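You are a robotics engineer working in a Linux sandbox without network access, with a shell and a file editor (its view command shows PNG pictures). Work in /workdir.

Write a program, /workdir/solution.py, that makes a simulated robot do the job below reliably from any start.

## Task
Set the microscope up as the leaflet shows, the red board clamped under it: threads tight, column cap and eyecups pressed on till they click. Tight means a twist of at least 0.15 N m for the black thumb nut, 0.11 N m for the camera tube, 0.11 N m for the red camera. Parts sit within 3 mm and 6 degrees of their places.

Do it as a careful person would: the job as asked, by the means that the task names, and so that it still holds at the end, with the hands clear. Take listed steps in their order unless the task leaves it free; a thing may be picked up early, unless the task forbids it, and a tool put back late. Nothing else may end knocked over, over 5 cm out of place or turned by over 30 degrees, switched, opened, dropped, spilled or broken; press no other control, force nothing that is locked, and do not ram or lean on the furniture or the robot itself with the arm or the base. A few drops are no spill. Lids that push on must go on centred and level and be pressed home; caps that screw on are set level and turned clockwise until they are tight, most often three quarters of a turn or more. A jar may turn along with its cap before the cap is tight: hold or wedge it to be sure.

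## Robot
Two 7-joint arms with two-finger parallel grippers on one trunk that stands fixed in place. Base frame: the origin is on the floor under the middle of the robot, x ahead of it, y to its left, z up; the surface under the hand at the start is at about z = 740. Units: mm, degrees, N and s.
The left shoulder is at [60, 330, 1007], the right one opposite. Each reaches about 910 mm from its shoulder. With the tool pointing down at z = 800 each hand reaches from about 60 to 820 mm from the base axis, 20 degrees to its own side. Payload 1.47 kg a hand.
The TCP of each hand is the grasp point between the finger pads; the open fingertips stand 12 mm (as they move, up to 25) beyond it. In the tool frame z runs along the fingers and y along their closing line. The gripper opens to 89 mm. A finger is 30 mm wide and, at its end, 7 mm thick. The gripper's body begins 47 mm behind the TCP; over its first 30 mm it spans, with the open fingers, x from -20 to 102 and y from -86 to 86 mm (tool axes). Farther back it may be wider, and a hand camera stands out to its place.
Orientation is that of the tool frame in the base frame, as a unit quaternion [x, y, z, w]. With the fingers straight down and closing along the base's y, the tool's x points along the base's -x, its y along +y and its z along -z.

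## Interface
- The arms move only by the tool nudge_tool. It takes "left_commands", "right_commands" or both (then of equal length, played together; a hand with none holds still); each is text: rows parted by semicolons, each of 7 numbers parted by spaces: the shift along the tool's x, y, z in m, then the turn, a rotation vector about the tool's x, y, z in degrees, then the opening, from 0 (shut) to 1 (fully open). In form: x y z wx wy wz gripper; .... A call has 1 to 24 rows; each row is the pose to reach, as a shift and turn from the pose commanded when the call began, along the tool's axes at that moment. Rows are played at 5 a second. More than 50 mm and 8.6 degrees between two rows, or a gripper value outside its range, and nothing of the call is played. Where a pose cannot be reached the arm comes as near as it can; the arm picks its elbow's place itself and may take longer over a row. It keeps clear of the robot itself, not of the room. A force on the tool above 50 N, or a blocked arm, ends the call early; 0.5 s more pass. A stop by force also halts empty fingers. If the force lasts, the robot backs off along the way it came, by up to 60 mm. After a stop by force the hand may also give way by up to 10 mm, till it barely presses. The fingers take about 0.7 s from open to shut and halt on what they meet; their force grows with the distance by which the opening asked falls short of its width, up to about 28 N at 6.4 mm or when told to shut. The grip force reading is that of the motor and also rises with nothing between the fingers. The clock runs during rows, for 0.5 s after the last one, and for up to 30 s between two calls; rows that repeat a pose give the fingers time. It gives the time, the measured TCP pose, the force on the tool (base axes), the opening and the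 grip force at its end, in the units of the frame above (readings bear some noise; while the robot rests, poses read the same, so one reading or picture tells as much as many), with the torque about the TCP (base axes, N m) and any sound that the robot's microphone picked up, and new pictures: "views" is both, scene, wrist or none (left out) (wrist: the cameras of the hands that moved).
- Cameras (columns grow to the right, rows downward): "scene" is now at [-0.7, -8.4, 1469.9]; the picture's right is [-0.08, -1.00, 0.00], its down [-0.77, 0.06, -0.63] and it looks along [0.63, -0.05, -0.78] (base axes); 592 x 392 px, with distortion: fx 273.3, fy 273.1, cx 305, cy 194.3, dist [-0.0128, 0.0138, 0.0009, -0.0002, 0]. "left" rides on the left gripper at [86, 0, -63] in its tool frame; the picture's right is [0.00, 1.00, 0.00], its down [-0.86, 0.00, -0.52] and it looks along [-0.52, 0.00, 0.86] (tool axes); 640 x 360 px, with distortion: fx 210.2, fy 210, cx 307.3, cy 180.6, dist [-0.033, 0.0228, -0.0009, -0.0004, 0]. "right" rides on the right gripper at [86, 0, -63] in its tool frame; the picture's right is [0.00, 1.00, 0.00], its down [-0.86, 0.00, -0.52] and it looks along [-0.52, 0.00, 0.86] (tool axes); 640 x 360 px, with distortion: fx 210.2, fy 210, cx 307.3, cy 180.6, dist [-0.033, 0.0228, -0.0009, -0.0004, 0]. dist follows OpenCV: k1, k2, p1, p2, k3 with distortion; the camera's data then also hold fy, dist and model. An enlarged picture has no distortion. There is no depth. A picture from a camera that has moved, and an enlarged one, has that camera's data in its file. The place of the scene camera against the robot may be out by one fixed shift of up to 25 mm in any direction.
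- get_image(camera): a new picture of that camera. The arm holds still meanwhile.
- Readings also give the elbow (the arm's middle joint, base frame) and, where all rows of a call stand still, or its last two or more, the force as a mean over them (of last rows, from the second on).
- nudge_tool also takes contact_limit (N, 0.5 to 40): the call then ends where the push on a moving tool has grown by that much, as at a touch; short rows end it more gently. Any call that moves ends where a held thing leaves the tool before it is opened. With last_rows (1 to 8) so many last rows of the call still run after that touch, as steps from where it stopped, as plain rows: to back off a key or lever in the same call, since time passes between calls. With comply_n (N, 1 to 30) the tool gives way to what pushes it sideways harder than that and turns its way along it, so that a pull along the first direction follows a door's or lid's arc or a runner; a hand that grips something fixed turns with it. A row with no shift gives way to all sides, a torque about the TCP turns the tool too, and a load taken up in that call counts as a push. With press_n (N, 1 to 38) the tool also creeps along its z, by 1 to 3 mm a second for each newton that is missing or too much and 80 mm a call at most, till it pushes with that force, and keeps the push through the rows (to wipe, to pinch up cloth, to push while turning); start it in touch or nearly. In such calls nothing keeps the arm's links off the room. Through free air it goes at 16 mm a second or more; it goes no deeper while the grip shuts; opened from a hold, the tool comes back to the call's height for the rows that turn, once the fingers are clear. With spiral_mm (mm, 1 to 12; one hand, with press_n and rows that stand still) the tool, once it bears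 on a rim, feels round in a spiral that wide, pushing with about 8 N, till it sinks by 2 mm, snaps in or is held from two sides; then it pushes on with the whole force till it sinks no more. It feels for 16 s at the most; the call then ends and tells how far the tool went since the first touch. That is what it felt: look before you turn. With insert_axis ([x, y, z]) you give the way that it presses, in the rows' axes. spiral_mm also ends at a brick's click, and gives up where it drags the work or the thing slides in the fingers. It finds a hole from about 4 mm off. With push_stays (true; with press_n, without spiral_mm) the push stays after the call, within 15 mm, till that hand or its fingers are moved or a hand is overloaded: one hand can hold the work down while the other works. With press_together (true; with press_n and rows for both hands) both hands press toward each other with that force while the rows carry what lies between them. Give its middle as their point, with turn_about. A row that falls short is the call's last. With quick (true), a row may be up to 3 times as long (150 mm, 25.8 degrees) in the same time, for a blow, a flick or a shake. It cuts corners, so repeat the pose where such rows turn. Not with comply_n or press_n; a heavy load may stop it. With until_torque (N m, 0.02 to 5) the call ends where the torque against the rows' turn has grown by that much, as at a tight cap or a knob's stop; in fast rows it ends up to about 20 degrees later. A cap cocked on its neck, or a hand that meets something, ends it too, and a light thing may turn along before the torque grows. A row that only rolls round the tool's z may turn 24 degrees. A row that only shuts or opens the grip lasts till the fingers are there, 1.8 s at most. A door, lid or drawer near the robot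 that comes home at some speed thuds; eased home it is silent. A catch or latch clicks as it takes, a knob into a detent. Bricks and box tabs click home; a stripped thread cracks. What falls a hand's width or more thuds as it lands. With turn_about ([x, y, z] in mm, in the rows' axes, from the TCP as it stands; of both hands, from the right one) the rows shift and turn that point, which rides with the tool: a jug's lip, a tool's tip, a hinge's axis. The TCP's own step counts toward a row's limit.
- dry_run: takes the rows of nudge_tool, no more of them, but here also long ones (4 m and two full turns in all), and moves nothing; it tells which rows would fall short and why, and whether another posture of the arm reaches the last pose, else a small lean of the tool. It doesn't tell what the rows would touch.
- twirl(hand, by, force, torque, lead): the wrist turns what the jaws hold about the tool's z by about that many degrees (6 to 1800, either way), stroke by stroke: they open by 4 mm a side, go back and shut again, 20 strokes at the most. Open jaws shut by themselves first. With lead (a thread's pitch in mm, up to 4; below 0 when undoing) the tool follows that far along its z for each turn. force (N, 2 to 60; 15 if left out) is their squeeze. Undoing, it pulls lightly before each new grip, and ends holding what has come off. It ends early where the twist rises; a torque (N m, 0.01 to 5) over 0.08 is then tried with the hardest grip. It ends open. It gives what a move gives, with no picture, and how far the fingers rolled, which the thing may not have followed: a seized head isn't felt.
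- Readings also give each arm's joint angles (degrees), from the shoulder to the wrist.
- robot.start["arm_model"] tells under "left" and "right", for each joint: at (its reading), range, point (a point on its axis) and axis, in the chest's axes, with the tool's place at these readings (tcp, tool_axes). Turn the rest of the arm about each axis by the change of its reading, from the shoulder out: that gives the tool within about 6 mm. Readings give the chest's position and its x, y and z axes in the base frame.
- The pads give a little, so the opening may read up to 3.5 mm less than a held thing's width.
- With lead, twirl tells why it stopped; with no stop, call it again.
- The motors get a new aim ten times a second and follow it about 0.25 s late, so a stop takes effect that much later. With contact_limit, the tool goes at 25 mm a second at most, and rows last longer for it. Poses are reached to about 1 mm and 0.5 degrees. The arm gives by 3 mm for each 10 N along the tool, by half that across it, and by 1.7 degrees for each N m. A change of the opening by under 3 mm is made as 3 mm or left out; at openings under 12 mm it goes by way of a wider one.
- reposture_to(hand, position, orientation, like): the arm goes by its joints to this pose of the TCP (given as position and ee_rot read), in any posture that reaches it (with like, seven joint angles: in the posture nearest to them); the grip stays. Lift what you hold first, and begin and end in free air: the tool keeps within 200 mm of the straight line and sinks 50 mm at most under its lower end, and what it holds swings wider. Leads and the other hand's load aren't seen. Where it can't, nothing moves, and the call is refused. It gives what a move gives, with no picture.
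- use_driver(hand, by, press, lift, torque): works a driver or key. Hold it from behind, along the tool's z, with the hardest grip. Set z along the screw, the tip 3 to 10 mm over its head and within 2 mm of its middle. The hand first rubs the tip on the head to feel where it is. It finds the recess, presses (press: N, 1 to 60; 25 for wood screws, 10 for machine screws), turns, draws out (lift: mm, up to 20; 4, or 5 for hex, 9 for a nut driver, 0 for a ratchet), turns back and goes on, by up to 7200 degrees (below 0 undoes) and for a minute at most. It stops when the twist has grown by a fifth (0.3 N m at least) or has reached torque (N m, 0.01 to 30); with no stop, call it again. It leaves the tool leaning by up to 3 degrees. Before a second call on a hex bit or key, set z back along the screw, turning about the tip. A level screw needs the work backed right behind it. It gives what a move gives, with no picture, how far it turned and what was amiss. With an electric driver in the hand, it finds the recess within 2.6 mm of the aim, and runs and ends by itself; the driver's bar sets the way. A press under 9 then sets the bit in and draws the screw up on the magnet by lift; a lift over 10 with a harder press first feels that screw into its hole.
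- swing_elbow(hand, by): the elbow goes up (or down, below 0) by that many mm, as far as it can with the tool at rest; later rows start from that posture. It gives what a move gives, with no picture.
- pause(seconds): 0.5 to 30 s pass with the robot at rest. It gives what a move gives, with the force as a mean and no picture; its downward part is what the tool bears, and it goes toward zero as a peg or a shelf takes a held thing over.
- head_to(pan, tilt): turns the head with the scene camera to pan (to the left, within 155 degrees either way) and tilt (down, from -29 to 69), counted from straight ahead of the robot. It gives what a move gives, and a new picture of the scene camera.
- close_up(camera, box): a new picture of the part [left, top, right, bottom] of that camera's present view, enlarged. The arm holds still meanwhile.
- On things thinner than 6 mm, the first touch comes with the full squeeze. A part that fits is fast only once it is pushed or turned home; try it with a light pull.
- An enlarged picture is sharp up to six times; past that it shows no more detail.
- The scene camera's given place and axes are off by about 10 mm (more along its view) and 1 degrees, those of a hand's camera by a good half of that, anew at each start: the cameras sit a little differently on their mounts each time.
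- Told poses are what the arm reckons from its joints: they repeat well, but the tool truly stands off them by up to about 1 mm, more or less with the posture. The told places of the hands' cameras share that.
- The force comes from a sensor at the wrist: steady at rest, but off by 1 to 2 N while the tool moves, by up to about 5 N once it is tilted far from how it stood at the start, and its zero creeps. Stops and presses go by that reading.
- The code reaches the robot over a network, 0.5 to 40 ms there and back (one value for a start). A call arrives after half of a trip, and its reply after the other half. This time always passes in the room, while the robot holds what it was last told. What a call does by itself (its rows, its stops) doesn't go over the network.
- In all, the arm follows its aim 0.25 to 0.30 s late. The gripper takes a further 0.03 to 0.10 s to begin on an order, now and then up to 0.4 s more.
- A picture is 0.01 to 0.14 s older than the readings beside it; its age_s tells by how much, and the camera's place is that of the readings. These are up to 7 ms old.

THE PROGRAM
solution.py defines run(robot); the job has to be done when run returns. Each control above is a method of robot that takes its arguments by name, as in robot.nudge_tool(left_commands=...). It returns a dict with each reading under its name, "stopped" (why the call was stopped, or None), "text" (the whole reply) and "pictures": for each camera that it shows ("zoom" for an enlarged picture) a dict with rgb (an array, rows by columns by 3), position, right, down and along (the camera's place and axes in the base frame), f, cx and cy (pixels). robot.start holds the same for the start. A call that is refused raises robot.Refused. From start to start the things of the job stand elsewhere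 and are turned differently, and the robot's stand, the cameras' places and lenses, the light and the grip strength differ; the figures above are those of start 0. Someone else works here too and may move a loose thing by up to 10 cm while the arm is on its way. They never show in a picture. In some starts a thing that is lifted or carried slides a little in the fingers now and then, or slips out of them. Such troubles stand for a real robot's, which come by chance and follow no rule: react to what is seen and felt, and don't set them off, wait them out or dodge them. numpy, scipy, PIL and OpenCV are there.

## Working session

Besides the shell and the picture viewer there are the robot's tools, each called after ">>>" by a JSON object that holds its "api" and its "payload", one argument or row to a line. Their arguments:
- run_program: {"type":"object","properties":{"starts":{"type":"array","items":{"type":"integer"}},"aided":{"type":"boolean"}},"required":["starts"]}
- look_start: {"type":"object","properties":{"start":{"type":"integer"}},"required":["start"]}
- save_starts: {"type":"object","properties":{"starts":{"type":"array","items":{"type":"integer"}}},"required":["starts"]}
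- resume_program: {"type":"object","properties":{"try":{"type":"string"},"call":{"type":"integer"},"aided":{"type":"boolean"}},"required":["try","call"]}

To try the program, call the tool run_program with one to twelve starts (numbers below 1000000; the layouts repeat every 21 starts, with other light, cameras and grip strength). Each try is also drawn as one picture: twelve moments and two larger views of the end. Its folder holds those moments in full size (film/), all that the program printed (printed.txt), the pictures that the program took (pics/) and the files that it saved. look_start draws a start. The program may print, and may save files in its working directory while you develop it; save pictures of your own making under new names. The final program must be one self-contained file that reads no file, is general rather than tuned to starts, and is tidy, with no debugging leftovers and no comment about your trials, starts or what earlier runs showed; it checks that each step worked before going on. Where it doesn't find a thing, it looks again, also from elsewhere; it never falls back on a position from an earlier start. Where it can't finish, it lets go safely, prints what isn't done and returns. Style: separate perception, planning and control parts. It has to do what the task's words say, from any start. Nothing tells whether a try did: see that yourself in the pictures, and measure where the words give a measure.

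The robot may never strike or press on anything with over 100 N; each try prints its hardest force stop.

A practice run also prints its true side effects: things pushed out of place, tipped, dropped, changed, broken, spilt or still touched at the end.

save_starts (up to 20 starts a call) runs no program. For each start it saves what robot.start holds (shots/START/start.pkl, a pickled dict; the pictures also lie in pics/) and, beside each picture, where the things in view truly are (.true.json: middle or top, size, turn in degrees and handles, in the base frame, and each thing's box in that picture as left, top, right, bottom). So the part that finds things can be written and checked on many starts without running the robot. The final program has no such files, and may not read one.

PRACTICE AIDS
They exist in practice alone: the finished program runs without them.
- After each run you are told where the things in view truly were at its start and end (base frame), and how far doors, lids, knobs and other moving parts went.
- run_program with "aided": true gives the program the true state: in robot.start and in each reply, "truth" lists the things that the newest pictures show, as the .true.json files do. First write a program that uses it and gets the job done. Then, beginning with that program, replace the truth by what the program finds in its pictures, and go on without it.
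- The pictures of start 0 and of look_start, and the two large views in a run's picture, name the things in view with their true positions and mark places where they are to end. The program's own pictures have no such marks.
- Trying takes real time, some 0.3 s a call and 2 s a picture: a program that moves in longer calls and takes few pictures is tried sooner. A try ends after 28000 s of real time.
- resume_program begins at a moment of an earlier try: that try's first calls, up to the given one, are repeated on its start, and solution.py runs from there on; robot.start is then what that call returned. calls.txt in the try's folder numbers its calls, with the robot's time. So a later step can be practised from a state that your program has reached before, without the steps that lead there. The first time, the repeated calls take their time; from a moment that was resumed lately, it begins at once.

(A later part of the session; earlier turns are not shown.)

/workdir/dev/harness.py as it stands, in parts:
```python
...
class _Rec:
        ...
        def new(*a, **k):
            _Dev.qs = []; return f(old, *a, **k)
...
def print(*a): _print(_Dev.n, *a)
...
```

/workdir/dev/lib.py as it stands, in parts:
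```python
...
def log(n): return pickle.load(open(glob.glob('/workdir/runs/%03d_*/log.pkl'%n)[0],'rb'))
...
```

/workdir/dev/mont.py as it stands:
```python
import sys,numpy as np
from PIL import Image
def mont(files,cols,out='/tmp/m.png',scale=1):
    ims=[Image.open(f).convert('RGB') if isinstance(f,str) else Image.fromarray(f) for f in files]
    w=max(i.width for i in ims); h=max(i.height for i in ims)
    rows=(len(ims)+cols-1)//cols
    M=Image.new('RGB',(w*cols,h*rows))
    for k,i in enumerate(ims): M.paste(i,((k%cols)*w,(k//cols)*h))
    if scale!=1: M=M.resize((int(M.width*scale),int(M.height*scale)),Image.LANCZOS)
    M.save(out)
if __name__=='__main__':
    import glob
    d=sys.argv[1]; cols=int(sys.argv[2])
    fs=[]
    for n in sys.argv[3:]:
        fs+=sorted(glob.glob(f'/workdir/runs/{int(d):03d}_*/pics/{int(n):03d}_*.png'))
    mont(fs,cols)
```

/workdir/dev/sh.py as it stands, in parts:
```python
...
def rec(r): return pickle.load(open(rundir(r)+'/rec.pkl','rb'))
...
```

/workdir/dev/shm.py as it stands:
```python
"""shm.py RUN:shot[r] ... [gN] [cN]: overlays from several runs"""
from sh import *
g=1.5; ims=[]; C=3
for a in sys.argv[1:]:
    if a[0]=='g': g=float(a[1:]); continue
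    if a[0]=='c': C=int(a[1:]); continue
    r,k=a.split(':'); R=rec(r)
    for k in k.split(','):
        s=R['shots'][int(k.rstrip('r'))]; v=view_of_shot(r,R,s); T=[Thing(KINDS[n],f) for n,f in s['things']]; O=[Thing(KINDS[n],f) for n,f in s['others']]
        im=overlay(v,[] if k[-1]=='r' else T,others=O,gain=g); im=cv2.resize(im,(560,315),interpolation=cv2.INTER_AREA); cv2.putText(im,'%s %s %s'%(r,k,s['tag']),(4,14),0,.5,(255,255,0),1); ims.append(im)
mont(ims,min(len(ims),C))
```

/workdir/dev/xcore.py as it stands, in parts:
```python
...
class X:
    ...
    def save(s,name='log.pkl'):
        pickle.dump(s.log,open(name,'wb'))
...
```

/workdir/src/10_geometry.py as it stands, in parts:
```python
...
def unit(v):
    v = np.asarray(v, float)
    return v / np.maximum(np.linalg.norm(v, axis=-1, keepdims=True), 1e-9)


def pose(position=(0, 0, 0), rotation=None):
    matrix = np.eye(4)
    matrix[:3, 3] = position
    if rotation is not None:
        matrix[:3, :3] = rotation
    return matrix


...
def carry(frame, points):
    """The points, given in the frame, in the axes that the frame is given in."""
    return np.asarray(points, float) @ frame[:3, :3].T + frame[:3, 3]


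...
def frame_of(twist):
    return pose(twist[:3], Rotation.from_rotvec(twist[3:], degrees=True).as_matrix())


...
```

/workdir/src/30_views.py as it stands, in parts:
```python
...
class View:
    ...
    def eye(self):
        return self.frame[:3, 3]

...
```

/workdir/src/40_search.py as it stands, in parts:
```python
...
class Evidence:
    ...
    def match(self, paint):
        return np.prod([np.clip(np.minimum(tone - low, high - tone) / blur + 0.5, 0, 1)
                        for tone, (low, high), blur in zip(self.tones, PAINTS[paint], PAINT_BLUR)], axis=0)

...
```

```bash
cd /workdir/dev; cat > j1.py <<'E'
import pickle,sys,numpy as np,glob
np.set_printoptions(precision=0,suppress=True,linewidth=200)
R=pickle.load(open(glob.glob('/workdir/runs/%s*/rec.pkl'%sys.argv[1])[0],'rb'))
off=R['resumed']['n'] if R['resumed'] else 0
h=sys.argv[2]
for n in range(int(sys.argv[3]),int(sys.argv[4])+1):
    name,k,r=R['replies'][n-1-off]
    if isinstance(r,str): print(n,name,r); continue
    if name=='close_up' or (h+'_commands' not in k and k.get('hand')!=h): continue
    ex=[l for l in r['text'].split('\n') if 'reach' in l or 'blocked' in l or 'joints allow' in l]
    print(n,name[:5],k.get(h+'_commands','').count(';')+1,np.array(r[h+'_position']),'J',np.array(r[h+'_joint angles']),'E',np.array(r[h+'_elbow']),' '.join(ex)[:260])
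if len(sys.argv)>5:
    for j in R['start']['arm_model'][h]['joints']: print(j)
E
python3 j1.py 018_start3 right 1168 1183; python3 j1.py 018_start5 right 817 826; python3 j1.py 018_start0 right 1099 1109; python3 - <<'E'
import pickle
S=pickle.load(open('/workdir/shots/0/start.pkl','rb'))
print(S['arm_model']['right'])
E
```

```text
1168 nudge 24 [ 493. -285.  888.] J [-133.   12.  149.  152.  -92.   37.   90.] E [  70. -359. 1303.] right joints allow a turn about the tool's z of: [80.0, -260.0]
1169 nudge 7 [ 550. -228.  836.] J [-125.  -16.  152.  138. -103.   44.  152.] E [ 152. -241. 1276.] right joints allow a turn about the tool's z of: [20.0, -330.0]
1171 nudge 3 [ 605. -262.  801.] J [-132.  -29.  150.  128. -112.   37.  159.] E [ 200. -214. 1242.] right joints allow a turn about the tool's z of: [20.0, -360.0]
1173 nudge 1 [ 627. -274.  786.] J [-134.  -34.  150.  123. -114.   34.  161.] E [ 219. -206. 1226.] right joints allow a turn about the tool's z of: [20.0, -360.0]
1174 nudge 11 [ 654. -290.  771.] J [-139.  -39.  151.  118. -116.   32.  163.] E [ 243. -206. 1206.] right joints allow a turn about the tool's z of: [10.0, -360.0]
1175 nudge 1 [ 654. -290.  771.] J [-139.  -39.  151.  118. -116.   32.  163.] E [ 243. -206. 1206.] right joints allow a turn about the tool's z of: [10.0, -360.0]
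1176 nudge 8 [ 654. -290.  811.] J [-137.  -33.  148.  120. -114.   30.  158.] E [ 223. -217. 1229.] right joints allow a turn about the tool's z of: [20.0, -360.0]
1177 nudge 24 [ 636. -226. 1010.] J [-142.  -17.  146.   94.   14.   63.  -49.] E [ 177. -275. 1275.] right joints allow a turn about the tool's z of: [250.0, -130.0]
1178 nudge 24 [ 603. -111. 1170.] J [-126.   -2.  146.   92.    6.   60. -176.] E [ 115. -304. 1298.] right hand out of reach, approached as far as the arm can: row 24 (row 24: joint 7 at its end (1 is at the shoulder); short by 4.0 mm and 3.0 degrees) right joints allow a turn about the tool's z of: [350.0, 0.0]
1179 nudge 7 [ 603. -110. 1171.] J [-126.   -2.  146.   91.    6.   60. -176.] E [ 115. -304. 1298.] right hand out of reach, approached as far as the arm can: row 1 (row 1: joint 7 at its end (1 is at the shoulder); short by 6.0 mm and 4.0 degrees) right joints allow a turn about the tool's z of: [350.0, 0.0]
1180 nudge 24 [ 638. -231. 1005.] J [-132.  -20.  134.   94.   20.   65.  -48.] E [ 179. -255. 1270.] right joints allow a turn about the tool's z of: [240.0, -130.0]
1181 nudge 23 [ 656. -290.  810.] J [-108.  -65.  126.  127.   42.  -20.   37.] E [ 188.  -80. 1105.] right joints allow a turn about the tool's z of: [190.0, -350.0]
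1183 nudge 3 [ 655. -290.  784.] J [-111.  -66.  129.  125.   41.  -20.   38.] E [ 199.  -82. 1096.] right joints allow a turn about the tool's z of: [190.0, -350.0]
817 repos 1 [ 300. -480. 1060.] J [-133.   67.  139.  131.  -39.  105. -104.] E [ -89. -538. 1159.] 
818 nudge 21 [ 393. -602.  821.] J [-130.   97.   81.  111.  -31.   77.  -91.] E [ -86. -586.  962.] right joints allow a turn about the tool's z of: [320.0, -90.0]
820 nudge 3 [ 427. -542.  800.] J [-128.   97.   77.  120.  -36.   66.  -87.] E [ -76. -591.  962.] right joints allow a turn about the tool's z of: [320.0, -90.0]
822 nudge 2 [ 430. -535.  792.] J [-128.   98.   76.  121.  -36.   64.  -88.] E [ -78. -588.  953.] right joints allow a turn about the tool's z of: [320.0, -90.0] stopped in row 2 (right hand): the arm was blocked (forearm on something outside); the commanded pose is now the measured one
823 nudge 17 [ 437. -527.  789.] J [-128.   98.   75.  122.  -37.   62.  -88.] E [ -76. -589.  953.] right joints allow a turn about the tool's z of: [320.0, -90.0] stopped in row 7 (right hand): the arm was blocked (forearm on something outside); the commanded pose is now the measured one
824 nudge 1 [ 437. -527.  789.] J [-128.   98.   75.  122.  -37.   62.  -88.] E [ -76. -589.  953.] right joints allow a turn about the tool's z of: [320.0, -90.0]
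825 nudge 5 [ 427. -544.  800.] J [-128.   98.   77.  119.  -34.   67.  -90.] E [ -76. -590.  957.] right joints allow a turn about the tool's z of: [320.0, -90.0]
826 nudge 20 [ 300. -479. 1059.] J [-134.   67.  139.  132.  -39.  105. -104.] E [ -90. -538. 1158.] right joints allow a turn about the tool's z of: [300.0, -110.0]
1099 nudge 1 [ 580.  -92. 1098.] J [-96. -13. 142. 119.  84. -44. -52.] E [ 104. -227. 1283.] right joints allow a turn about the tool's z of: [220.0, -120.0]
1100 nudge 1 [ 580.  -91. 1098.] J [-96. -13. 142. 119.  84. -44. -51.] E [ 104. -227. 1283.] right joints allow a turn about the tool's z of: [220.0, -120.0]
1101 nudge 4 [ 523.  -87. 1116.] J [-88.  -5. 143. 123.  88. -53. -56.] E [  90. -264. 1296.] right joints allow a turn about the tool's z of: [230.0, -120.0]
1103 nudge 24 [ 589. -147. 1160.] J [ -3.  49.  78.  26. 134. -90. -96.] E [ 290. -290. 1191.] right hand out of reach, approached as far as the arm can: row 19 (row 19: the arm is stretched; short by 5.0 mm and 5.0 degrees) right joints allow a turn about the tool's z of: [270.0, -90.0]
1104 nudge 1 [ 588. -147. 1159.] J [ -3.  49.  78.  26. 134. -90. -96.] E [ 290. -291. 1191.] right joints allow a turn about the tool's z of: [270.0, -90.0]
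1105 nudge 6 [ 581. -154. 1172.] J [ -4.  48.  82.  26. 131. -92. -95.] E [ 286. -294. 1197.] right hand out of reach, approached as far as the arm can: row 3 (row 3: joint 6 at its end (1 is at the shoulder); short by 9.0 mm and 0.0 degrees) right joints allow a turn about the tool's z of: [270.0, -80.0]
1106 nudge 24 [ 424. -335. 1108.] J [ -68.   54.  121.   97.  134.  -95. -175.] E [ 186. -518. 1201.] right hand out of reach, approached as far as the arm can: row 17 (row 17: joint 6, 7 at its end (1 is at the shoulder); short by 5.0 mm and 2.0 degrees) right joints allow a turn about the tool's z of: [360.0, 0.0]
1107 nudge 4 [ 424. -335. 1111.] J [ -67.   54.  121.   96.  134.  -95. -175.] E [ 187. -516. 1202.] right hand out of reach, approached as far as the arm can: row 1 (row 1: joint 6, 7 at its end (1 is at the shoulder); short by 7.0 mm and 0.0 degrees) right joints allow a turn about the tool's z of: [360.0, 0.0]
1108 nudge 1 [ 424. -335. 1111.] J [ -67.   54.  121.   96.  134.  -95. -175.] E [ 187. -516. 1202.] right joints allow a turn about the tool's z of: [360.0, 0.0]
1109 nudge 6 [ 423. -335. 1114.] J [ -68.   54.  122.   97.  134.  -95. -175.] E [ 184. -516. 1203.] right hand out of reach, approached as far as the arm can: row 1 (row 1: joint 6, 7 at its end (1 is at the shoulder); short by 5.0 mm and 0.0 degrees) right joints allow a turn about the tool's z of: [360.0, 0.0]
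{'at': [83.02, -19.95, -50.81, 120.86, -16.08, 72.59, -140.83], 'range': [[-175.0, 175.0], [-116.0, 118.0], [-175.0, 175.0], [-3.0, 181.0], [-175.0, 175.0], [-95.0, 178.0], [-175.0, 175.0]], 'point': [[60.0, -330.0, 0.0], [60.0, -330.0, 0.0], [47.9, -429.3, 275.4], [92.0, -403.2, 286.7], [377.4, -200.9, 256.1], [377.4, -200.9, 256.1], [436.7, -153.1, 159.3]], 'axis': [[0.0, 0.0, 1.0], [-0.9926, 0.1215, 0.0], [-0.0415, -0.3388, 0.94], [-0.5388, 0.7999, 0.2645], [0.7436, 0.5991, -0.297], [-0.6274, 0.7787, -0.0001], [0.0018, 0.0014, -1.0]], 'slides': [False, False, False, False, False, False, False], 'tcp': [437.0, -152.9, 9.5], 'tool_axes': [[-1.0, 0.0054, -0.0018], [0.0054, 1.0, 0.0014], [0.0018, 0.0014, -1.0]]}
```

```bash
cd /workdir; python3 -c "
from PIL import Image, ImageDraw
m=Image.new('RGB',(5*400,4*265))
for s in range(20):
    im=Image.open(f'shots/{s}/pics/000_scene.png').convert('RGB').resize((400,265)); ImageDraw.Draw(im).text((3,3),str(s),fill='red'); m.paste(im,((s%5)*400,(s//5)*265))
m.save('/tmp/m.png')"
```

```text
(no output)
```

View /tmp/m.png

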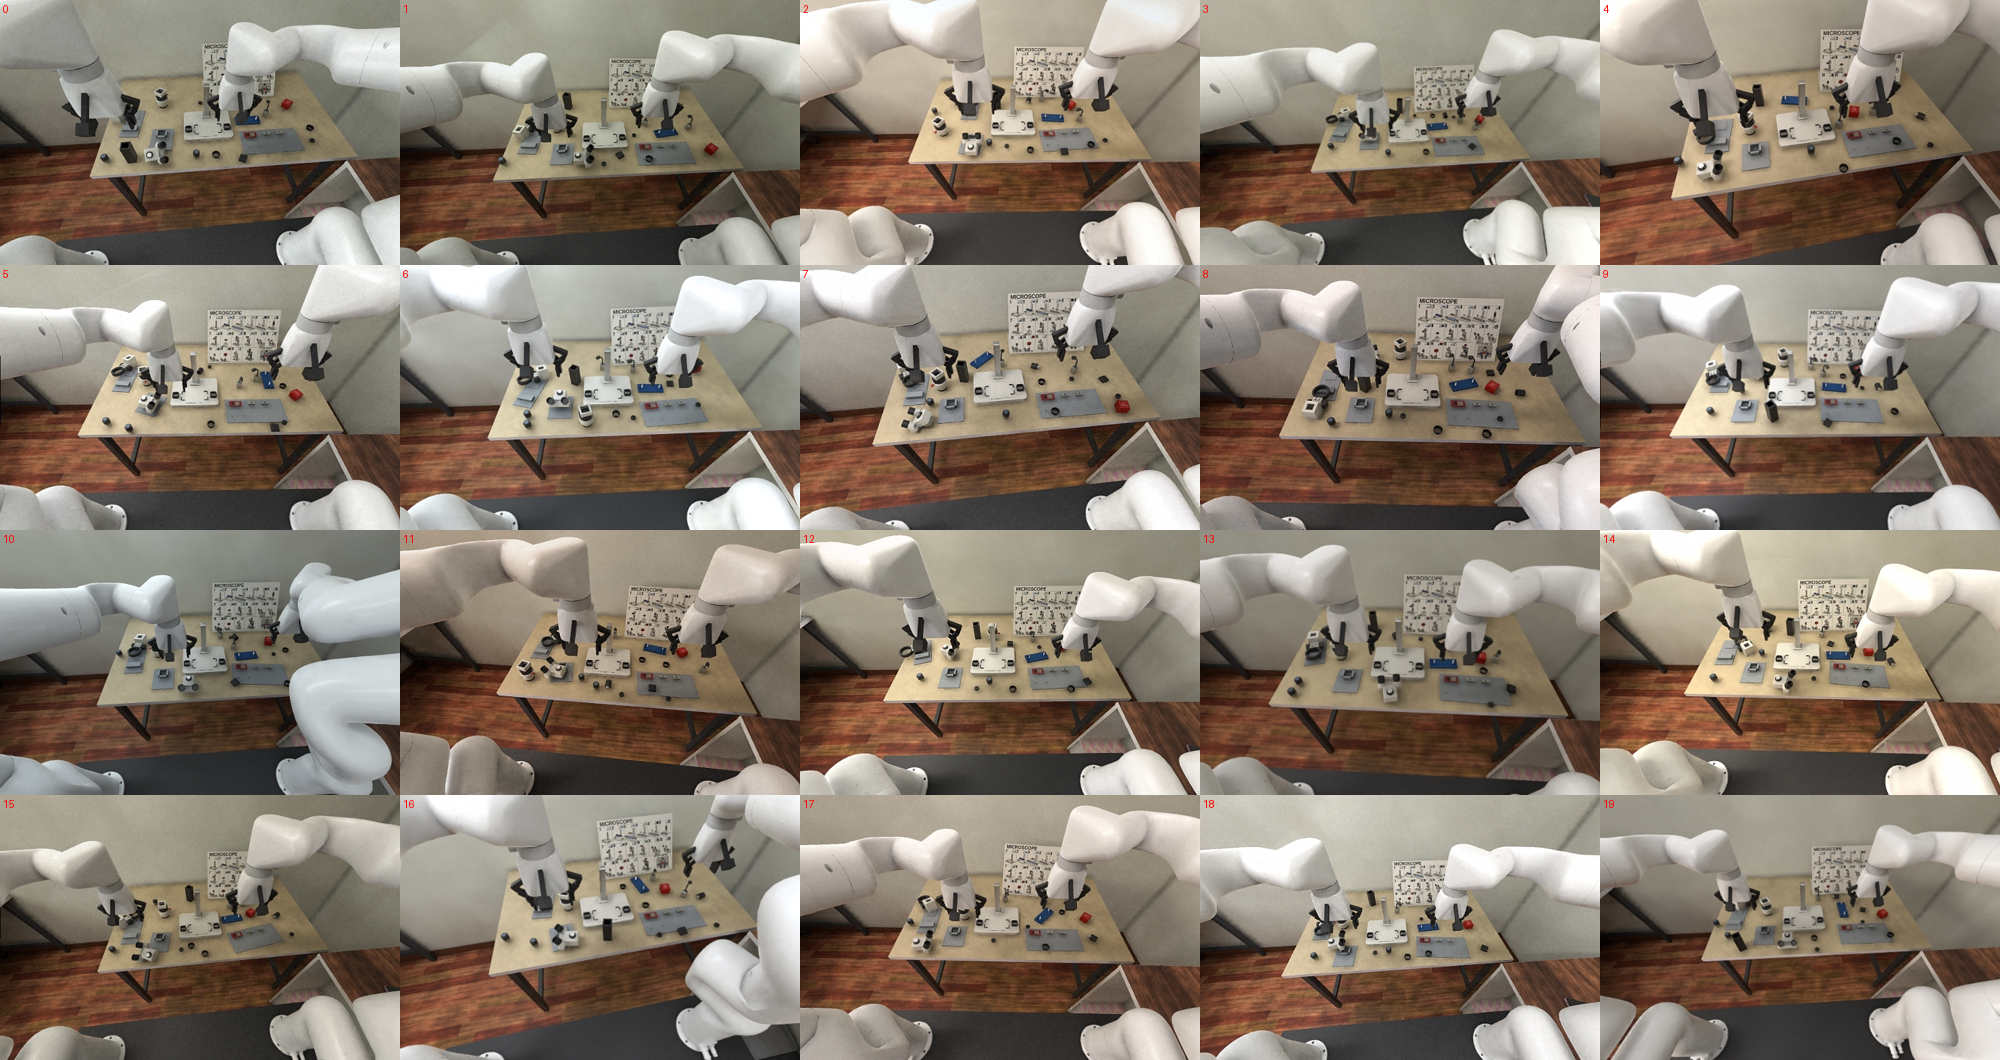

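```bash
cd /workdir/dev; export OMP_NUM_THREADS=1 OPENBLAS_NUM_THREADS=1; python3 shm.py 018_start0:384,385r,385,388,389,382 2>&1 | tail -3; cat lib.py | head -40; cat sh.py
```

```text
import glob,sys,pickle,time,json
sys.path.insert(0,'/workdir/dev')
def load_src(ns,upto='99'):
    for f in sorted(glob.glob('/workdir/src/*.py')):
        if f.split('/')[-1][:2]<=upto: exec(compile(open(f).read(),f,'exec'),ns)
load_src(globals())
from mont import mont
np.set_printoptions(precision=2,suppress=True,linewidth=170)
def log(n): return pickle.load(open(glob.glob('/workdir/runs/%03d_*/log.pkl'%n)[0],'rb'))
def overlay(view,bodies,k=1,crop=None,others=(),flip=True,gain=1.0):
    im=cv2.resize((255*(view.rgb/255.)**(1/gain)).astype(np.uint8),None,fx=k,fy=k,interpolation=cv2.INTER_CUBIC); al=[]
    for b in bodies:
        i,l,t,_,_=visible_edges(b,view,[o for o in list(bodies)+list(others) if o is not b])
        if not len(l): continue
        P=carry(b.frame,l); uv=view.project(P); al.append(uv)
        d=t@b.frame[:3,:3].T*b.shape.spacing*.2
        for a,c in zip(view.project(P-d),view.project(P+d)):
            cv2.line(im,tuple(np.round(((a+.5)*k-.5)*16).astype(int).tolist()),tuple(np.round(((c+.5)*k-.5)*16).astype(int).tolist()),(0,255,0),1,cv2.LINE_AA,4)
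    if crop and al:
        uv=np.vstack(al); c=(uv.min(0)+uv.max(0))/2*k; h=max((uv.max(0)-uv.min(0)).max()*k/2*1.12,20)
        s=crop/2/h; im=cv2.warpAffine(im,np.array([[s,0,crop/2-s*c[0]],[0,s,crop/2-s*c[1]]]),(crop,crop),flags=cv2.INTER_AREA if s<1 else cv2.INTER_LINEAR)
    return im[::-1,::-1].copy() if flip else im
"""sh.py RUN shot... [raw] [gN] : overlays of logged fits"""
from lib import *
from PIL import Image
def rundir(r): return sorted(glob.glob('/workdir/runs/%s*'%r))[0]
def rec(r): return pickle.load(open(rundir(r)+'/rec.pkl','rb'))
def zooms(r): return sorted(glob.glob(rundir(r)+'/pics/*_zoom.png'),key=lambda f:int(f.split('/')[-1].split('_')[0]))
def view_of_shot(r,R,s):
    Zs=zooms(r); n=sum(x[0]=='close_up' for x in R['replies'])
    p=dict(s['meta'][0]); p['rgb']=np.array(Image.open(Zs[len(Zs)-n+s['index']]).convert('RGB'))
    c=Camera(p,pose()); c.offset=np.zeros(3); c.mount[:]=s['mount']; return View(p,c,s['meta'][1])
if __name__=='__main__':
    r=sys.argv[1]; R=rec(r); ims=[]; g=1.3
    if 'rp' in sys.argv: R['shots']=pickle.load(open('/tmp/shots.pkl','rb'))
    for a in sys.argv[2:]:
        if a[0]=='g': g=float(a[1:])
    for a in sys.argv[2:]:
        if not a[0].isdigit(): continue
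        s=R['shots'][int(a.rstrip('r'))]; v=view_of_shot(r,R,s); T=[Thing(KINDS[n],f) for n,f in s['things']]; O=[Thing(KINDS[n],f) for n,f in s['others']]
        im=overlay(v,[] if a[-1]=='r' else T,others=O,gain=g); cv2.putText(im,'%s %s #%d'%(a,s['tag'],s['n']),(4,14),0,.5,(255,255,0),1); ims.append(im)
    mont(ims,min(len(ims),3 if len(ims)!=4 else 2))
```

View /tmp/m.png

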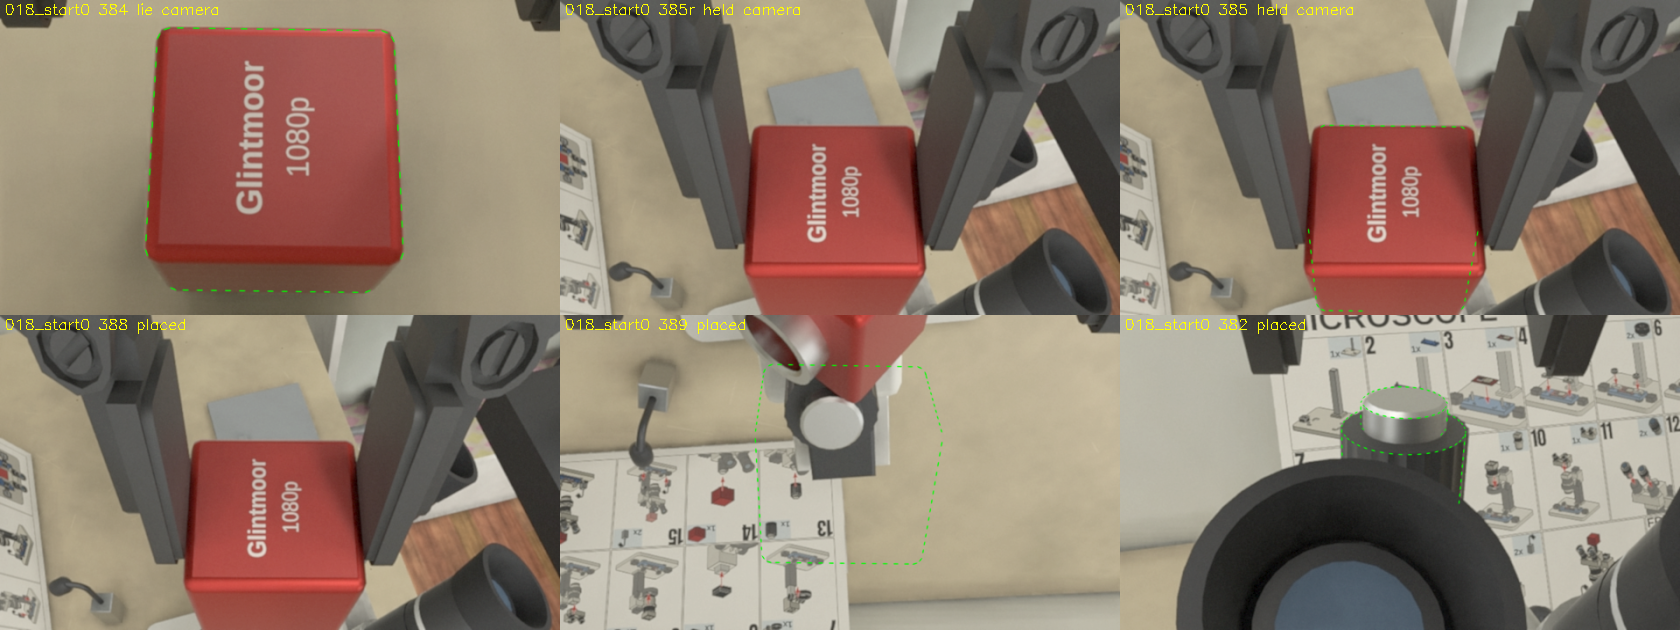

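```bash
cd /workdir/dev; export OMP_NUM_THREADS=1 OPENBLAS_NUM_THREADS=1; python3 - <<'E'
import glob,re,numpy as np,collections
st=collections.defaultdict(list)
for f in sorted(glob.glob('/workdir/runs/01[78]_*/log.txt')):
    kind=''
    for l in open(f):
        if l.startswith(' refit'): kind=l.split()[1]
        m=re.match(r' held (\w+) \((.*?)\) q\((.*?)\) shot (\d+)',l)
        if m:
            t=np.array(m[2].split(),float); q=np.array(m[3].split(),float); st[kind].append(q.max())
            if (np.linalg.norm(t[:3])>3 or abs(t[4])>3.5 or m[1]=='False') and kind!='eyecup': print(f.split('/')[3],kind,l.strip())
        if 'left the tool' in l: print(f.split('/')[3],kind,l[:200].strip())
for k,v in st.items(): print(k,len(v),np.round(np.percentile(v,[0,25,50,100]),2))
E
cat > k1.py <<'E'
from sh import *
class Chain:
    def __init__(s,m,chest):
        s.at=np.array(m['at']); s.rng=np.array(m['range']); s.p=np.array(m['point'])+chest; s.a=unit(m['axis']); s.tool=pose(np.array(m['tcp'])+chest,Rotation.from_matrix(np.array(m['tool_axes']).T).as_matrix())
    def fk(s,q):
        Rs=Rotation.from_rotvec(s.a*(q-s.at)[:,None],degrees=True).as_matrix(); T=pose(); P=[];A=[]
        for R,p,a in zip(Rs,s.p,s.a):
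            P.append(carry(T,p)); A.append(T[:3,:3]@a); T=T@pose(p-R@p,R)
        return T@s.tool,np.array(P),np.array(A)
    def follow(s,q,F,L=300,W=np.ones(7)):
        for f in F:
            for it in range(3):
                T,P,A=s.fk(q); e=np.r_[(f-T)[:3,3]/L,Rotation.from_matrix(f[:3,:3]@T[:3,:3].T).as_rotvec()]
                J=np.c_[np.cross(A,T[:3,3]-P)/L,A].T
                q=np.clip(q+np.degrees(W*(J.T@np.linalg.solve((J*W)@J.T+1e-4*np.eye(6),e))),*s.rng.T)
        return q
if __name__=='__main__':
  E=[]
  for r in ('018_start0','018_start3','018_start5'):
    R=rec(r); S=R['start']; C={h:Chain(S['arm_model'][h],np.array(S['chest position'])) for h in('left','right')}; last=S
    for n,(name,k,rep) in enumerate(R['replies']):
        if isinstance(rep,str) or 'left_position' not in rep: continue
        for h in C:
            c=k.get(h+'_commands')
            if c and c.count(';')>3 and not rep['stopped'] and len(k)==1:
                f0=pose(last[h+'_position'],Rotation.from_quat(last[h+'_ee_rot']).as_matrix()); q0=np.array(last[h+'_joint angles'])
                F=[f0@frame_of(np.array(x.split()[:6],float)*(1000,1000,1000,1,1,1)) for x in c.split(';')]
                q=C[h].follow(q0,F); q1=np.array(rep[h+'_joint angles']); T,P,A=C[h].fk(q)
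                E.append((np.abs(q-q1).max(),np.linalg.norm(P[3]-rep[h+'_elbow']),np.abs(q1-q0).max()))
                if E[-1][0]>12: print(r,n+1,h,q0.round(),q1.round(),q.round())
        last=rep
  print(len(E),np.percentile(E,[50,90,99,100],axis=0))
E
python3 k1.py | tail -40
```

```text
017_start0 sleeve held True (14.4 -0.1 -24.6 0.0 -9.4 -0.1) q(0.24 0.26 0.32) shot 15
017_start0 arm held True (-4.1 0.0 4.5 0.0 4.4 -0.1) q(0.29 0.42 0.43) shot 21
017_start0 head held True (-2.5 -0.1 2.3 0.2 0.4 -0.1) q(0.62) shot 40
017_start1 sleeve held True (25.0 0.1 15.2 -0.0 -36.3 0.0) q(0.37 0.40 0.33) shot 14
017_start8 head held True (-0.5 -0.0 1.9 -0.1 -3.6 0.1) q(0.50 0.18 0.15) shot 84
017_start8 eyepiece #304 t551 nudge l17 p(472.1 45.8 1101.8) F(0.0 0.5 0.1) T(-0.06 0.00 -0.04) w0.0 g22  heard: thud | stopped in row 11 (left hand): the held thing left the tool; the commanded pose is now the measure
017_start8 tube #530 t954 nudge r24 p(470.9 -118.5 955.7) F(-0.3 -0.4 0.2) T(0.06 -0.05 -0.05) w0.0 g20  heard: thud | stopped in row 10 (right hand): the held thing left the tool; the commanded pose is now the mea
018_start0 holder held True (-0.7 -0.1 3.1 0.1 1.8 -0.2) q(0.62) shot 36
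018_start0 zoom #512 t1088 nudge l19 p(736.5 109.7 1028.3) F(-0.4 1.7 1.4) T(-0.18 0.02 -0.09) w0.0 g18  heard: thud, thud | stopped in row 8 (left hand): the held thing left the tool; the commanded pose is now the
018_start0 zoom held True (-4.1 0.1 -0.1 0.1 1.3 -0.1) q(0.71) shot 204
018_start0 eyecup #772 t1625 nudge r3 p(517.4 -62.6 1083.5) F(-2.1 0.6 2.1) T(-0.10 -0.02 -0.03) w23.9 g0  stopped in row 3 (right hand): the held thing left the tool; the commanded pose is now the measured one
018_start0 eyecup #837 t1746 nudge l4 p(507.1 -60.7 1096.0) F(-0.5 1.7 2.5) T(-0.27 0.12 -0.14) w24.8 g0  stopped in row 3 (left hand): the held thing left the tool; the commanded pose is now the measured one
018_start0 eyecup #848 t1765 nudge l4 p(507.7 -61.7 1094.9) F(-0.8 1.5 2.2) T(-0.25 0.08 -0.14) w24.8 g0  stopped in row 3 (left hand): the held thing left the tool; the commanded pose is now the measured one
018_start0 eyecup #966 t1991 nudge r4 p(507.7 -124.6 1097.7) F(0.6 -0.3 0.0) T(0.01 0.07 0.05) w24.8 g0  stopped in row 3 (right hand): the held thing left the tool; the commanded pose is now the measured one
018_start0 camera held True (1.4 -0.2 27.6 0.1 -55.7 -0.1) q(0.35 0.36 0.48 0.43) shot 385
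018_start2 eyecup #758 t1505 nudge r3 p(521.7 2.3 1082.2) F(-1.8 1.1 1.5) T(-0.13 -0.20 -0.08) w24.5 g0  stopped in row 3 (right hand): the held thing left the tool; the commanded pose is now the measured one
018_start2 eyecup #768 t1524 nudge r3 p(523.8 2.7 1080.8) F(-2.9 0.8 1.7) T(-0.08 -0.17 -0.07) w24.5 g0  stopped in row 3 (right hand): the held thing left the tool; the commanded pose is now the measured one
018_start2 eyecup #848 t1723 nudge l10 p(546.9 -10.9 1044.6) F(-4.1 2.2 4.6) T(-0.21 0.00 -0.16) w30.4 g2 {'press_n': 38} stopped in row 3 (left hand): the held thing left the tool; the commanded pose is now the meas
018_start3 cap held True (0.4 -0.0 -3.8 0.0 7.6 -0.1) q(0.36 0.55) shot 71
018_start3 cap held True (2.5 -0.0 -5.4 -0.0 7.1 -0.0) q(0.40 0.59) shot 124
018_start3 cap held True (8.7 -0.1 -4.9 0.1 -0.5 -0.0) q(0.48 0.59) shot 155
018_start3 cap held True (1.0 0.0 0.4 0.0 4.2 -0.0) q(0.47 0.64) shot 181
018_start3 cap #706 t1359 nudge r3 p(709.6 -89.9 996.6) F(0.7 0.3 -1.0) T(-0.03 0.07 -0.02) w13.6 g0  stopped in row 3 (right hand): the held thing left the tool; the commanded pose is now the measured one
018_start3 eyecup #865 t1654 nudge r4 p(516.0 -57.2 1087.4) F(0.9 0.0 -0.8) T(0.00 0.07 -0.01) w24.4 g0  stopped in row 2 (right hand): the held thing left the tool; the commanded pose is now the measured one
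018_start3 eyecup #928 t1774 nudge l3 p(522.1 -56.4 1084.1) F(-1.3 0.4 1.2) T(-0.02 -0.09 -0.01) w24.4 g0  stopped in row 3 (left hand): the held thing left the tool; the commanded pose is now the measured one
018_start3 eyecup #940 t1794 nudge l3 p(511.8 -54.3 1097.7) F(-0.1 0.0 0.1) T(-0.03 -0.03 -0.02) w24.8 g0  stopped in row 3 (left hand): the held thing left the tool; the commanded pose is now the measured one
018_start3 eyecup #1147 t2195 nudge r10 p(533.5 -121.8 1074.2) F(-5.3 -2.8 5.7) T(0.03 0.13 0.00) w25.5 g2 {'press_n': 38} stopped in row 10 (right hand): the held thing left the tool; the commanded pose is now the m
018_start3 eyecup #1156 t2211 nudge r10 p(533.7 -121.7 1073.8) F(-5.1 -3.2 5.6) T(0.00 0.12 -0.03) w25.5 g3 {'press_n': 38} stopped in row 4 (right hand): the held thing left the tool; the commanded pose is now the m
018_start4 eyecup #657 t1349 nudge r4 p(518.5 -103.9 1088.9) F(-1.1 0.0 -1.5) T(-0.01 -0.25 -0.01) w24.8 g0  stopped in row 3 (right hand): the held thing left the tool; the commanded pose is now the measured one
018_start4 eyecup #666 t1366 nudge r3 p(528.7 -95.0 1077.2) F(-2.7 0.0 2.2) T(-0.01 -0.16 -0.01) w24.8 g0  stopped in row 3 (right hand): the held thing left the tool; the commanded pose is now the measured one
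018_start4 eyecup #735 t1512 nudge l3 p(547.2 -94.7 1042.8) F(-0.4 1.4 1.6) T(-0.03 -0.05 0.00) w25.5 g0  stopped in row 3 (left hand): the held thing left the tool; the commanded pose is now the measured one
018_start4 eyecup #847 t1761 nudge r11 p(549.0 -108.5 1033.5) F(-2.3 0.4 -3.2) T(-0.08 -0.21 -0.04) w25.5 g0  stopped in row 3 (right hand): the held thing left the tool; the commanded pose is now the measured one
018_start5 eyecup #813 t1380 nudge r4 p(511.9 27.3 1094.5) F(0.5 -1.5 0.0) T(0.23 0.07 0.09) w24.8 g0  stopped in row 3 (right hand): the held thing left the tool; the commanded pose is now the measured one
018_start8 board #63 t122 nudge r12 p(557.6 -106.0 902.1) F(0.2 -0.1 0.1) T(0.02 0.03 0.01) w0.0 g20  heard: thud | stopped in row 8 (right hand): the held thing left the tool; the commanded pose is now the measured
018_start9 sleeve held True (2.2 -0.0 -3.5 -0.0 -0.1 -0.0) q(0.46 0.73) shot 192
sleeve 15 [0.32 0.68 0.76 0.88]
arm 10 [0.38 0.43 0.45 0.62]
cap 15 [0.31 0.51 0.55 0.64]
zoom 11 [0.49 0.55 0.64 0.78]
head 19 [0.31 0.49 0.54 0.69]
eyepiece 17 [0.61 0.63 0.64 0.67]
tube 22 [0.44 0.62 0.66 0.81]
camera 2 [0.48 0.59 0.7  0.92]
lamp 8 [0.56 0.62 0.64 0.81]
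holder 9 [0.62 0.68 0.71 0.85]
board 7 [0.87 0.89 0.91 0.93]
clamp 14 [0.76 0.88 0.9  0.95]
nut 14 [0.47 0.58 0.68 0.79]
eyecup 28 [0.1  0.24 0.35 0.71]
018_start3 1117 right [ -43.   44.   85.   84.  -47.   81. -162.] [ -64.   66.  107.   84.  -67.   97. -176.] [ -67.   51.   93.   84.  -51.   85. -175.]
018_start3 1165 right [-32.  40.  56.  58.  13. 106.  82.] [-119.   49.  129.  118.  -24.   99.  -52.] [ -71.  -31.   39.  118.   23.   99. -108.]
018_start3 1168 right [-134.   67.  139.  131.  -39.  105. -104.] [-133.   12.  149.  152.  -92.   37.   90.] [-150.   10.  165.  152.  -91.   34.   90.]
018_start3 1177 right [-137.  -33.  148.  120. -114.   30.  158.] [-142.  -17.  146.   94.   14.   63.  -49.] [-167.  -14.  175.   95.    5.   62.  -43.]
018_start3 1178 right [-142.  -17.  146.   94.   14.   63.  -49.] [-126.   -2.  146.   92.    6.   60. -176.] [-139.   -1.  160.   92.    5.   60. -175.]
018_start3 1179 right [-126.   -2.  146.   92.    6.   60. -176.] [-126.   -2.  146.   91.    6.   60. -176.] [-126.   -0.  148.  110.    5.   42. -175.]
018_start3 1218 right [-134.   67.  139.  131.  -39.  105. -105.] [-132.   27.  153.  155.  -81.   47.   75.] [-158.   24.  175.  155.  -74.   37.   72.]
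018_start3 1227 right [-133.  -35.  143.  120. -116.   28.  161.] [-142.  -17.  146.   94.   14.   64.  -50.] [-167.  -14.  175.   95.    5.   62.  -44.]
018_start3 1228 right [-142.  -17.  146.   94.   14.   64.  -50.] [-126.   -2.  146.   92.    6.   60. -176.] [-140.   -2.  160.   91.    5.   60. -175.]
018_start3 1229 right [-126.   -2.  146.   92.    6.   60. -176.] [-126.   -2.  146.   92.    6.   60. -176.] [-126.   -0.  148.  110.    5.   42. -175.]
018_start3 1268 right [-133.   67.  139.  131.  -39.  105. -104.] [-132.   27.  153.  155.  -82.   46.   75.] [-158.   25.  175.  156.  -75.   36.   72.]
018_start3 1277 right [-135.  -33.  146.  120. -116.   29.  160.] [-141.  -19.  144.   94.   16.   64.  -40.] [-167.  -16.  175.   95.    5.   62.  -33.]
018_start3 1278 right [-141.  -19.  144.   94.   16.   64.  -40.] [-126.   -3.  145.   92.    7.   60. -168.] [-139.   -2.  159.   93.    6.   60. -168.]
018_start3 1279 right [-126.   -3.  145.   92.    7.   60. -168.] [-125.   -2.  145.   92.    6.   60. -176.] [-126.   -0.  148.  109.    5.   42. -175.]
018_start3 1309 right [-166.  -28.  109.   86.   26.   85.  100.] [-141.    4.  114.  105.   -4.   76.  -34.] [-153.    2.  126.  105.   -2.   77.  -35.]
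018_start3 1317 right [ -42.   43.   84.   84.  -46.   81. -163.] [ -64.   66.  107.   83.  -67.   97. -175.] [ -67.   51.   93.   84.  -51.   85. -175.]
018_start3 1321 right [-133.   67.  139.  131.  -39.  106. -104.] [-134.   20.  150.  152.  -87.   40.   79.] [-154.   18.  168.  153.  -84.   34.   79.]
018_start3 1330 right [-134.  -34.  144.  120. -118.   28.  161.] [-142.  -19.  146.   94.   16.   64.  -40.] [-167.  -15.  175.   95.    5.   62.  -33.]
018_start3 1331 right [-142.  -19.  146.   94.   16.   64.  -40.] [-128.   -3.  146.   92.    7.   60. -168.] [-141.   -2.  160.   92.    6.   60. -168.]
018_start3 1332 right [-128.   -3.  146.   92.    7.   60. -168.] [-126.   -2.  146.   92.    5.   60. -176.] [-127.   -0.  150.  109.    5.   42. -175.]
018_start3 1372 right [-133.   67.  139.  131.  -39.  105. -104.] [-133.   18.  150.  152.  -91.   39.   87.] [-155.   16.  170.  152.  -88.   33.   87.]
018_start3 1381 right [-137.  -32.  148.  121. -119.   30.  161.] [-141.  -18.  145.   95.   16.   64.  -42.] [-167.  -15.  175.   95.    5.   62.  -35.]
018_start3 1382 right [-141.  -18.  145.   95.   16.   64.  -42.] [-125.   -2.  145.   92.    6.   60. -173.] [-139.   -2.  159.   92.    5.   60. -173.]
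018_start3 1383 right [-125.   -2.  145.   92.    6.   60. -173.] [-125.   -2.  145.   92.    6.   60. -176.] [-125.   -0.  147.  110.    5.   41. -175.]
018_start3 1423 right [-133.   67.  139.  131.  -39.  105. -104.] [-133.   18.  150.  153.  -91.   39.   87.] [-155.   16.  170.  153.  -88.   33.   87.]
018_start3 1432 right [-136.  -32.  148.  121. -118.   30.  160.] [-141.  -18.  144.   94.   16.   64.  -40.] [-167.  -15.  175.   95.    5.   62.  -33.]
018_start3 1433 right [-141.  -18.  144.   94.   16.   64.  -40.] [-126.   -2.  145.   92.    6.   60. -168.] [-139.   -2.  159.   92.    6.   60. -168.]
018_start3 1434 right [-126.   -2.  145.   92.    6.   60. -168.] [-125.   -2.  145.   92.    6.   60. -176.] [-125.   -0.  148.  110.    5.   42. -175.]
018_start5 55 right [-166.  -28.  108.   86.   27.   85.  100.] [-139.    4.  113.  105.   -4.   76.  -34.] [-153.    2.  125.  105.   -2.   77.  -35.]
018_start5 63 right [ -43.   43.   84.   84.  -46.   80. -163.] [ -63.   66.  107.   83.  -68.   97. -175.] [ -67.   51.   93.   84.  -51.   85. -175.]
018_start5 646 left [-11.  36.  56.  76. -30.  82.  44.] [-115.   82.  140.  129.  -47.  120.  -90.] [  41.  -62.  -40.  132.  -36.  101. -109.]
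018_start5 730 left [-103.   16.   85.  140.  -25.   41.  -33.] [-113.   15.  150.  119.  -32.   53.   66.] [-137.   13.  172.  119.  -25.   50.   62.]
018_start5 749 left [-124.   29.  157.  126.  -28.   62.   30.] [-105.    6.  147.  111.  -29.   54.   70.] [-126.    6.  167.  111.  -26.   53.   68.]
018_start5 892 right [ -43.   43.   85.   84.  -46.   80. -163.] [ -64.   65.  107.   84.  -67.   97. -175.] [ -67.   51.   93.   84.  -51.   85. -175.]
018_start5 1000 right [-166.  -29.  108.   86.   27.   86.  100.] [-140.    4.  114.  105.   -4.   76.  -34.] [-153.    2.  125.  105.   -2.   77.  -35.]
018_start5 1008 right [ -42.   43.   84.   84.  -46.   81. -163.] [ -64.   65.  106.   83.  -67.   97. -175.] [ -67.   51.   93.   84.  -51.   85. -175.]
998 [[  1.07   3.51  68.1 ]
 [  8.25  19.55 130.3 ]
 [ 51.1  144.8  192.36]
 [334.94 519.92 223.8 ]]
```

```bash
cd /workdir/dev; cat > j2.py <<'E'
from sh import *
R=rec(sys.argv[1]); off=R['resumed']['n'] if R['resumed'] else 0; h=sys.argv[2]; f0=None
for n in range(int(sys.argv[3]),int(sys.argv[4])+1):
    name,k,r=R['replies'][n-1-off]
    if isinstance(r,str) or h+'_commands' not in k: continue
    f=pose(r[h+'_position'],Rotation.from_quat(r[h+'_ee_rot']).as_matrix()); f0=f if f0 is None else f0
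    a=-Rotation.from_matrix(f[:3,:3]@f0[:3,:3].T).as_rotvec(degrees=True)[2]
    print(n,k[h+'_commands'].count(';')+1,'U' if 'until_torque' in k else ' ','S' if r['stopped'] else ' ','a%.0f z%.1f'%(a,f[2,3]),'F',np.round(r[h+'_wrist_force'],1),'T',np.round(r[h+'_ft_torque'],2),'w%.1f'%r[h+'_grip_width'])
E
python3 j2.py 018_start0 right 983 1058 | cut -c1-90 | paste - - | column -t -s$'\t'; python3 j2.py 018_start5 right 475 518| cut -c1-90 | paste - - | column -t -s$'\t'
```

```text
bash: column: command not found
bash: column: command not found
```

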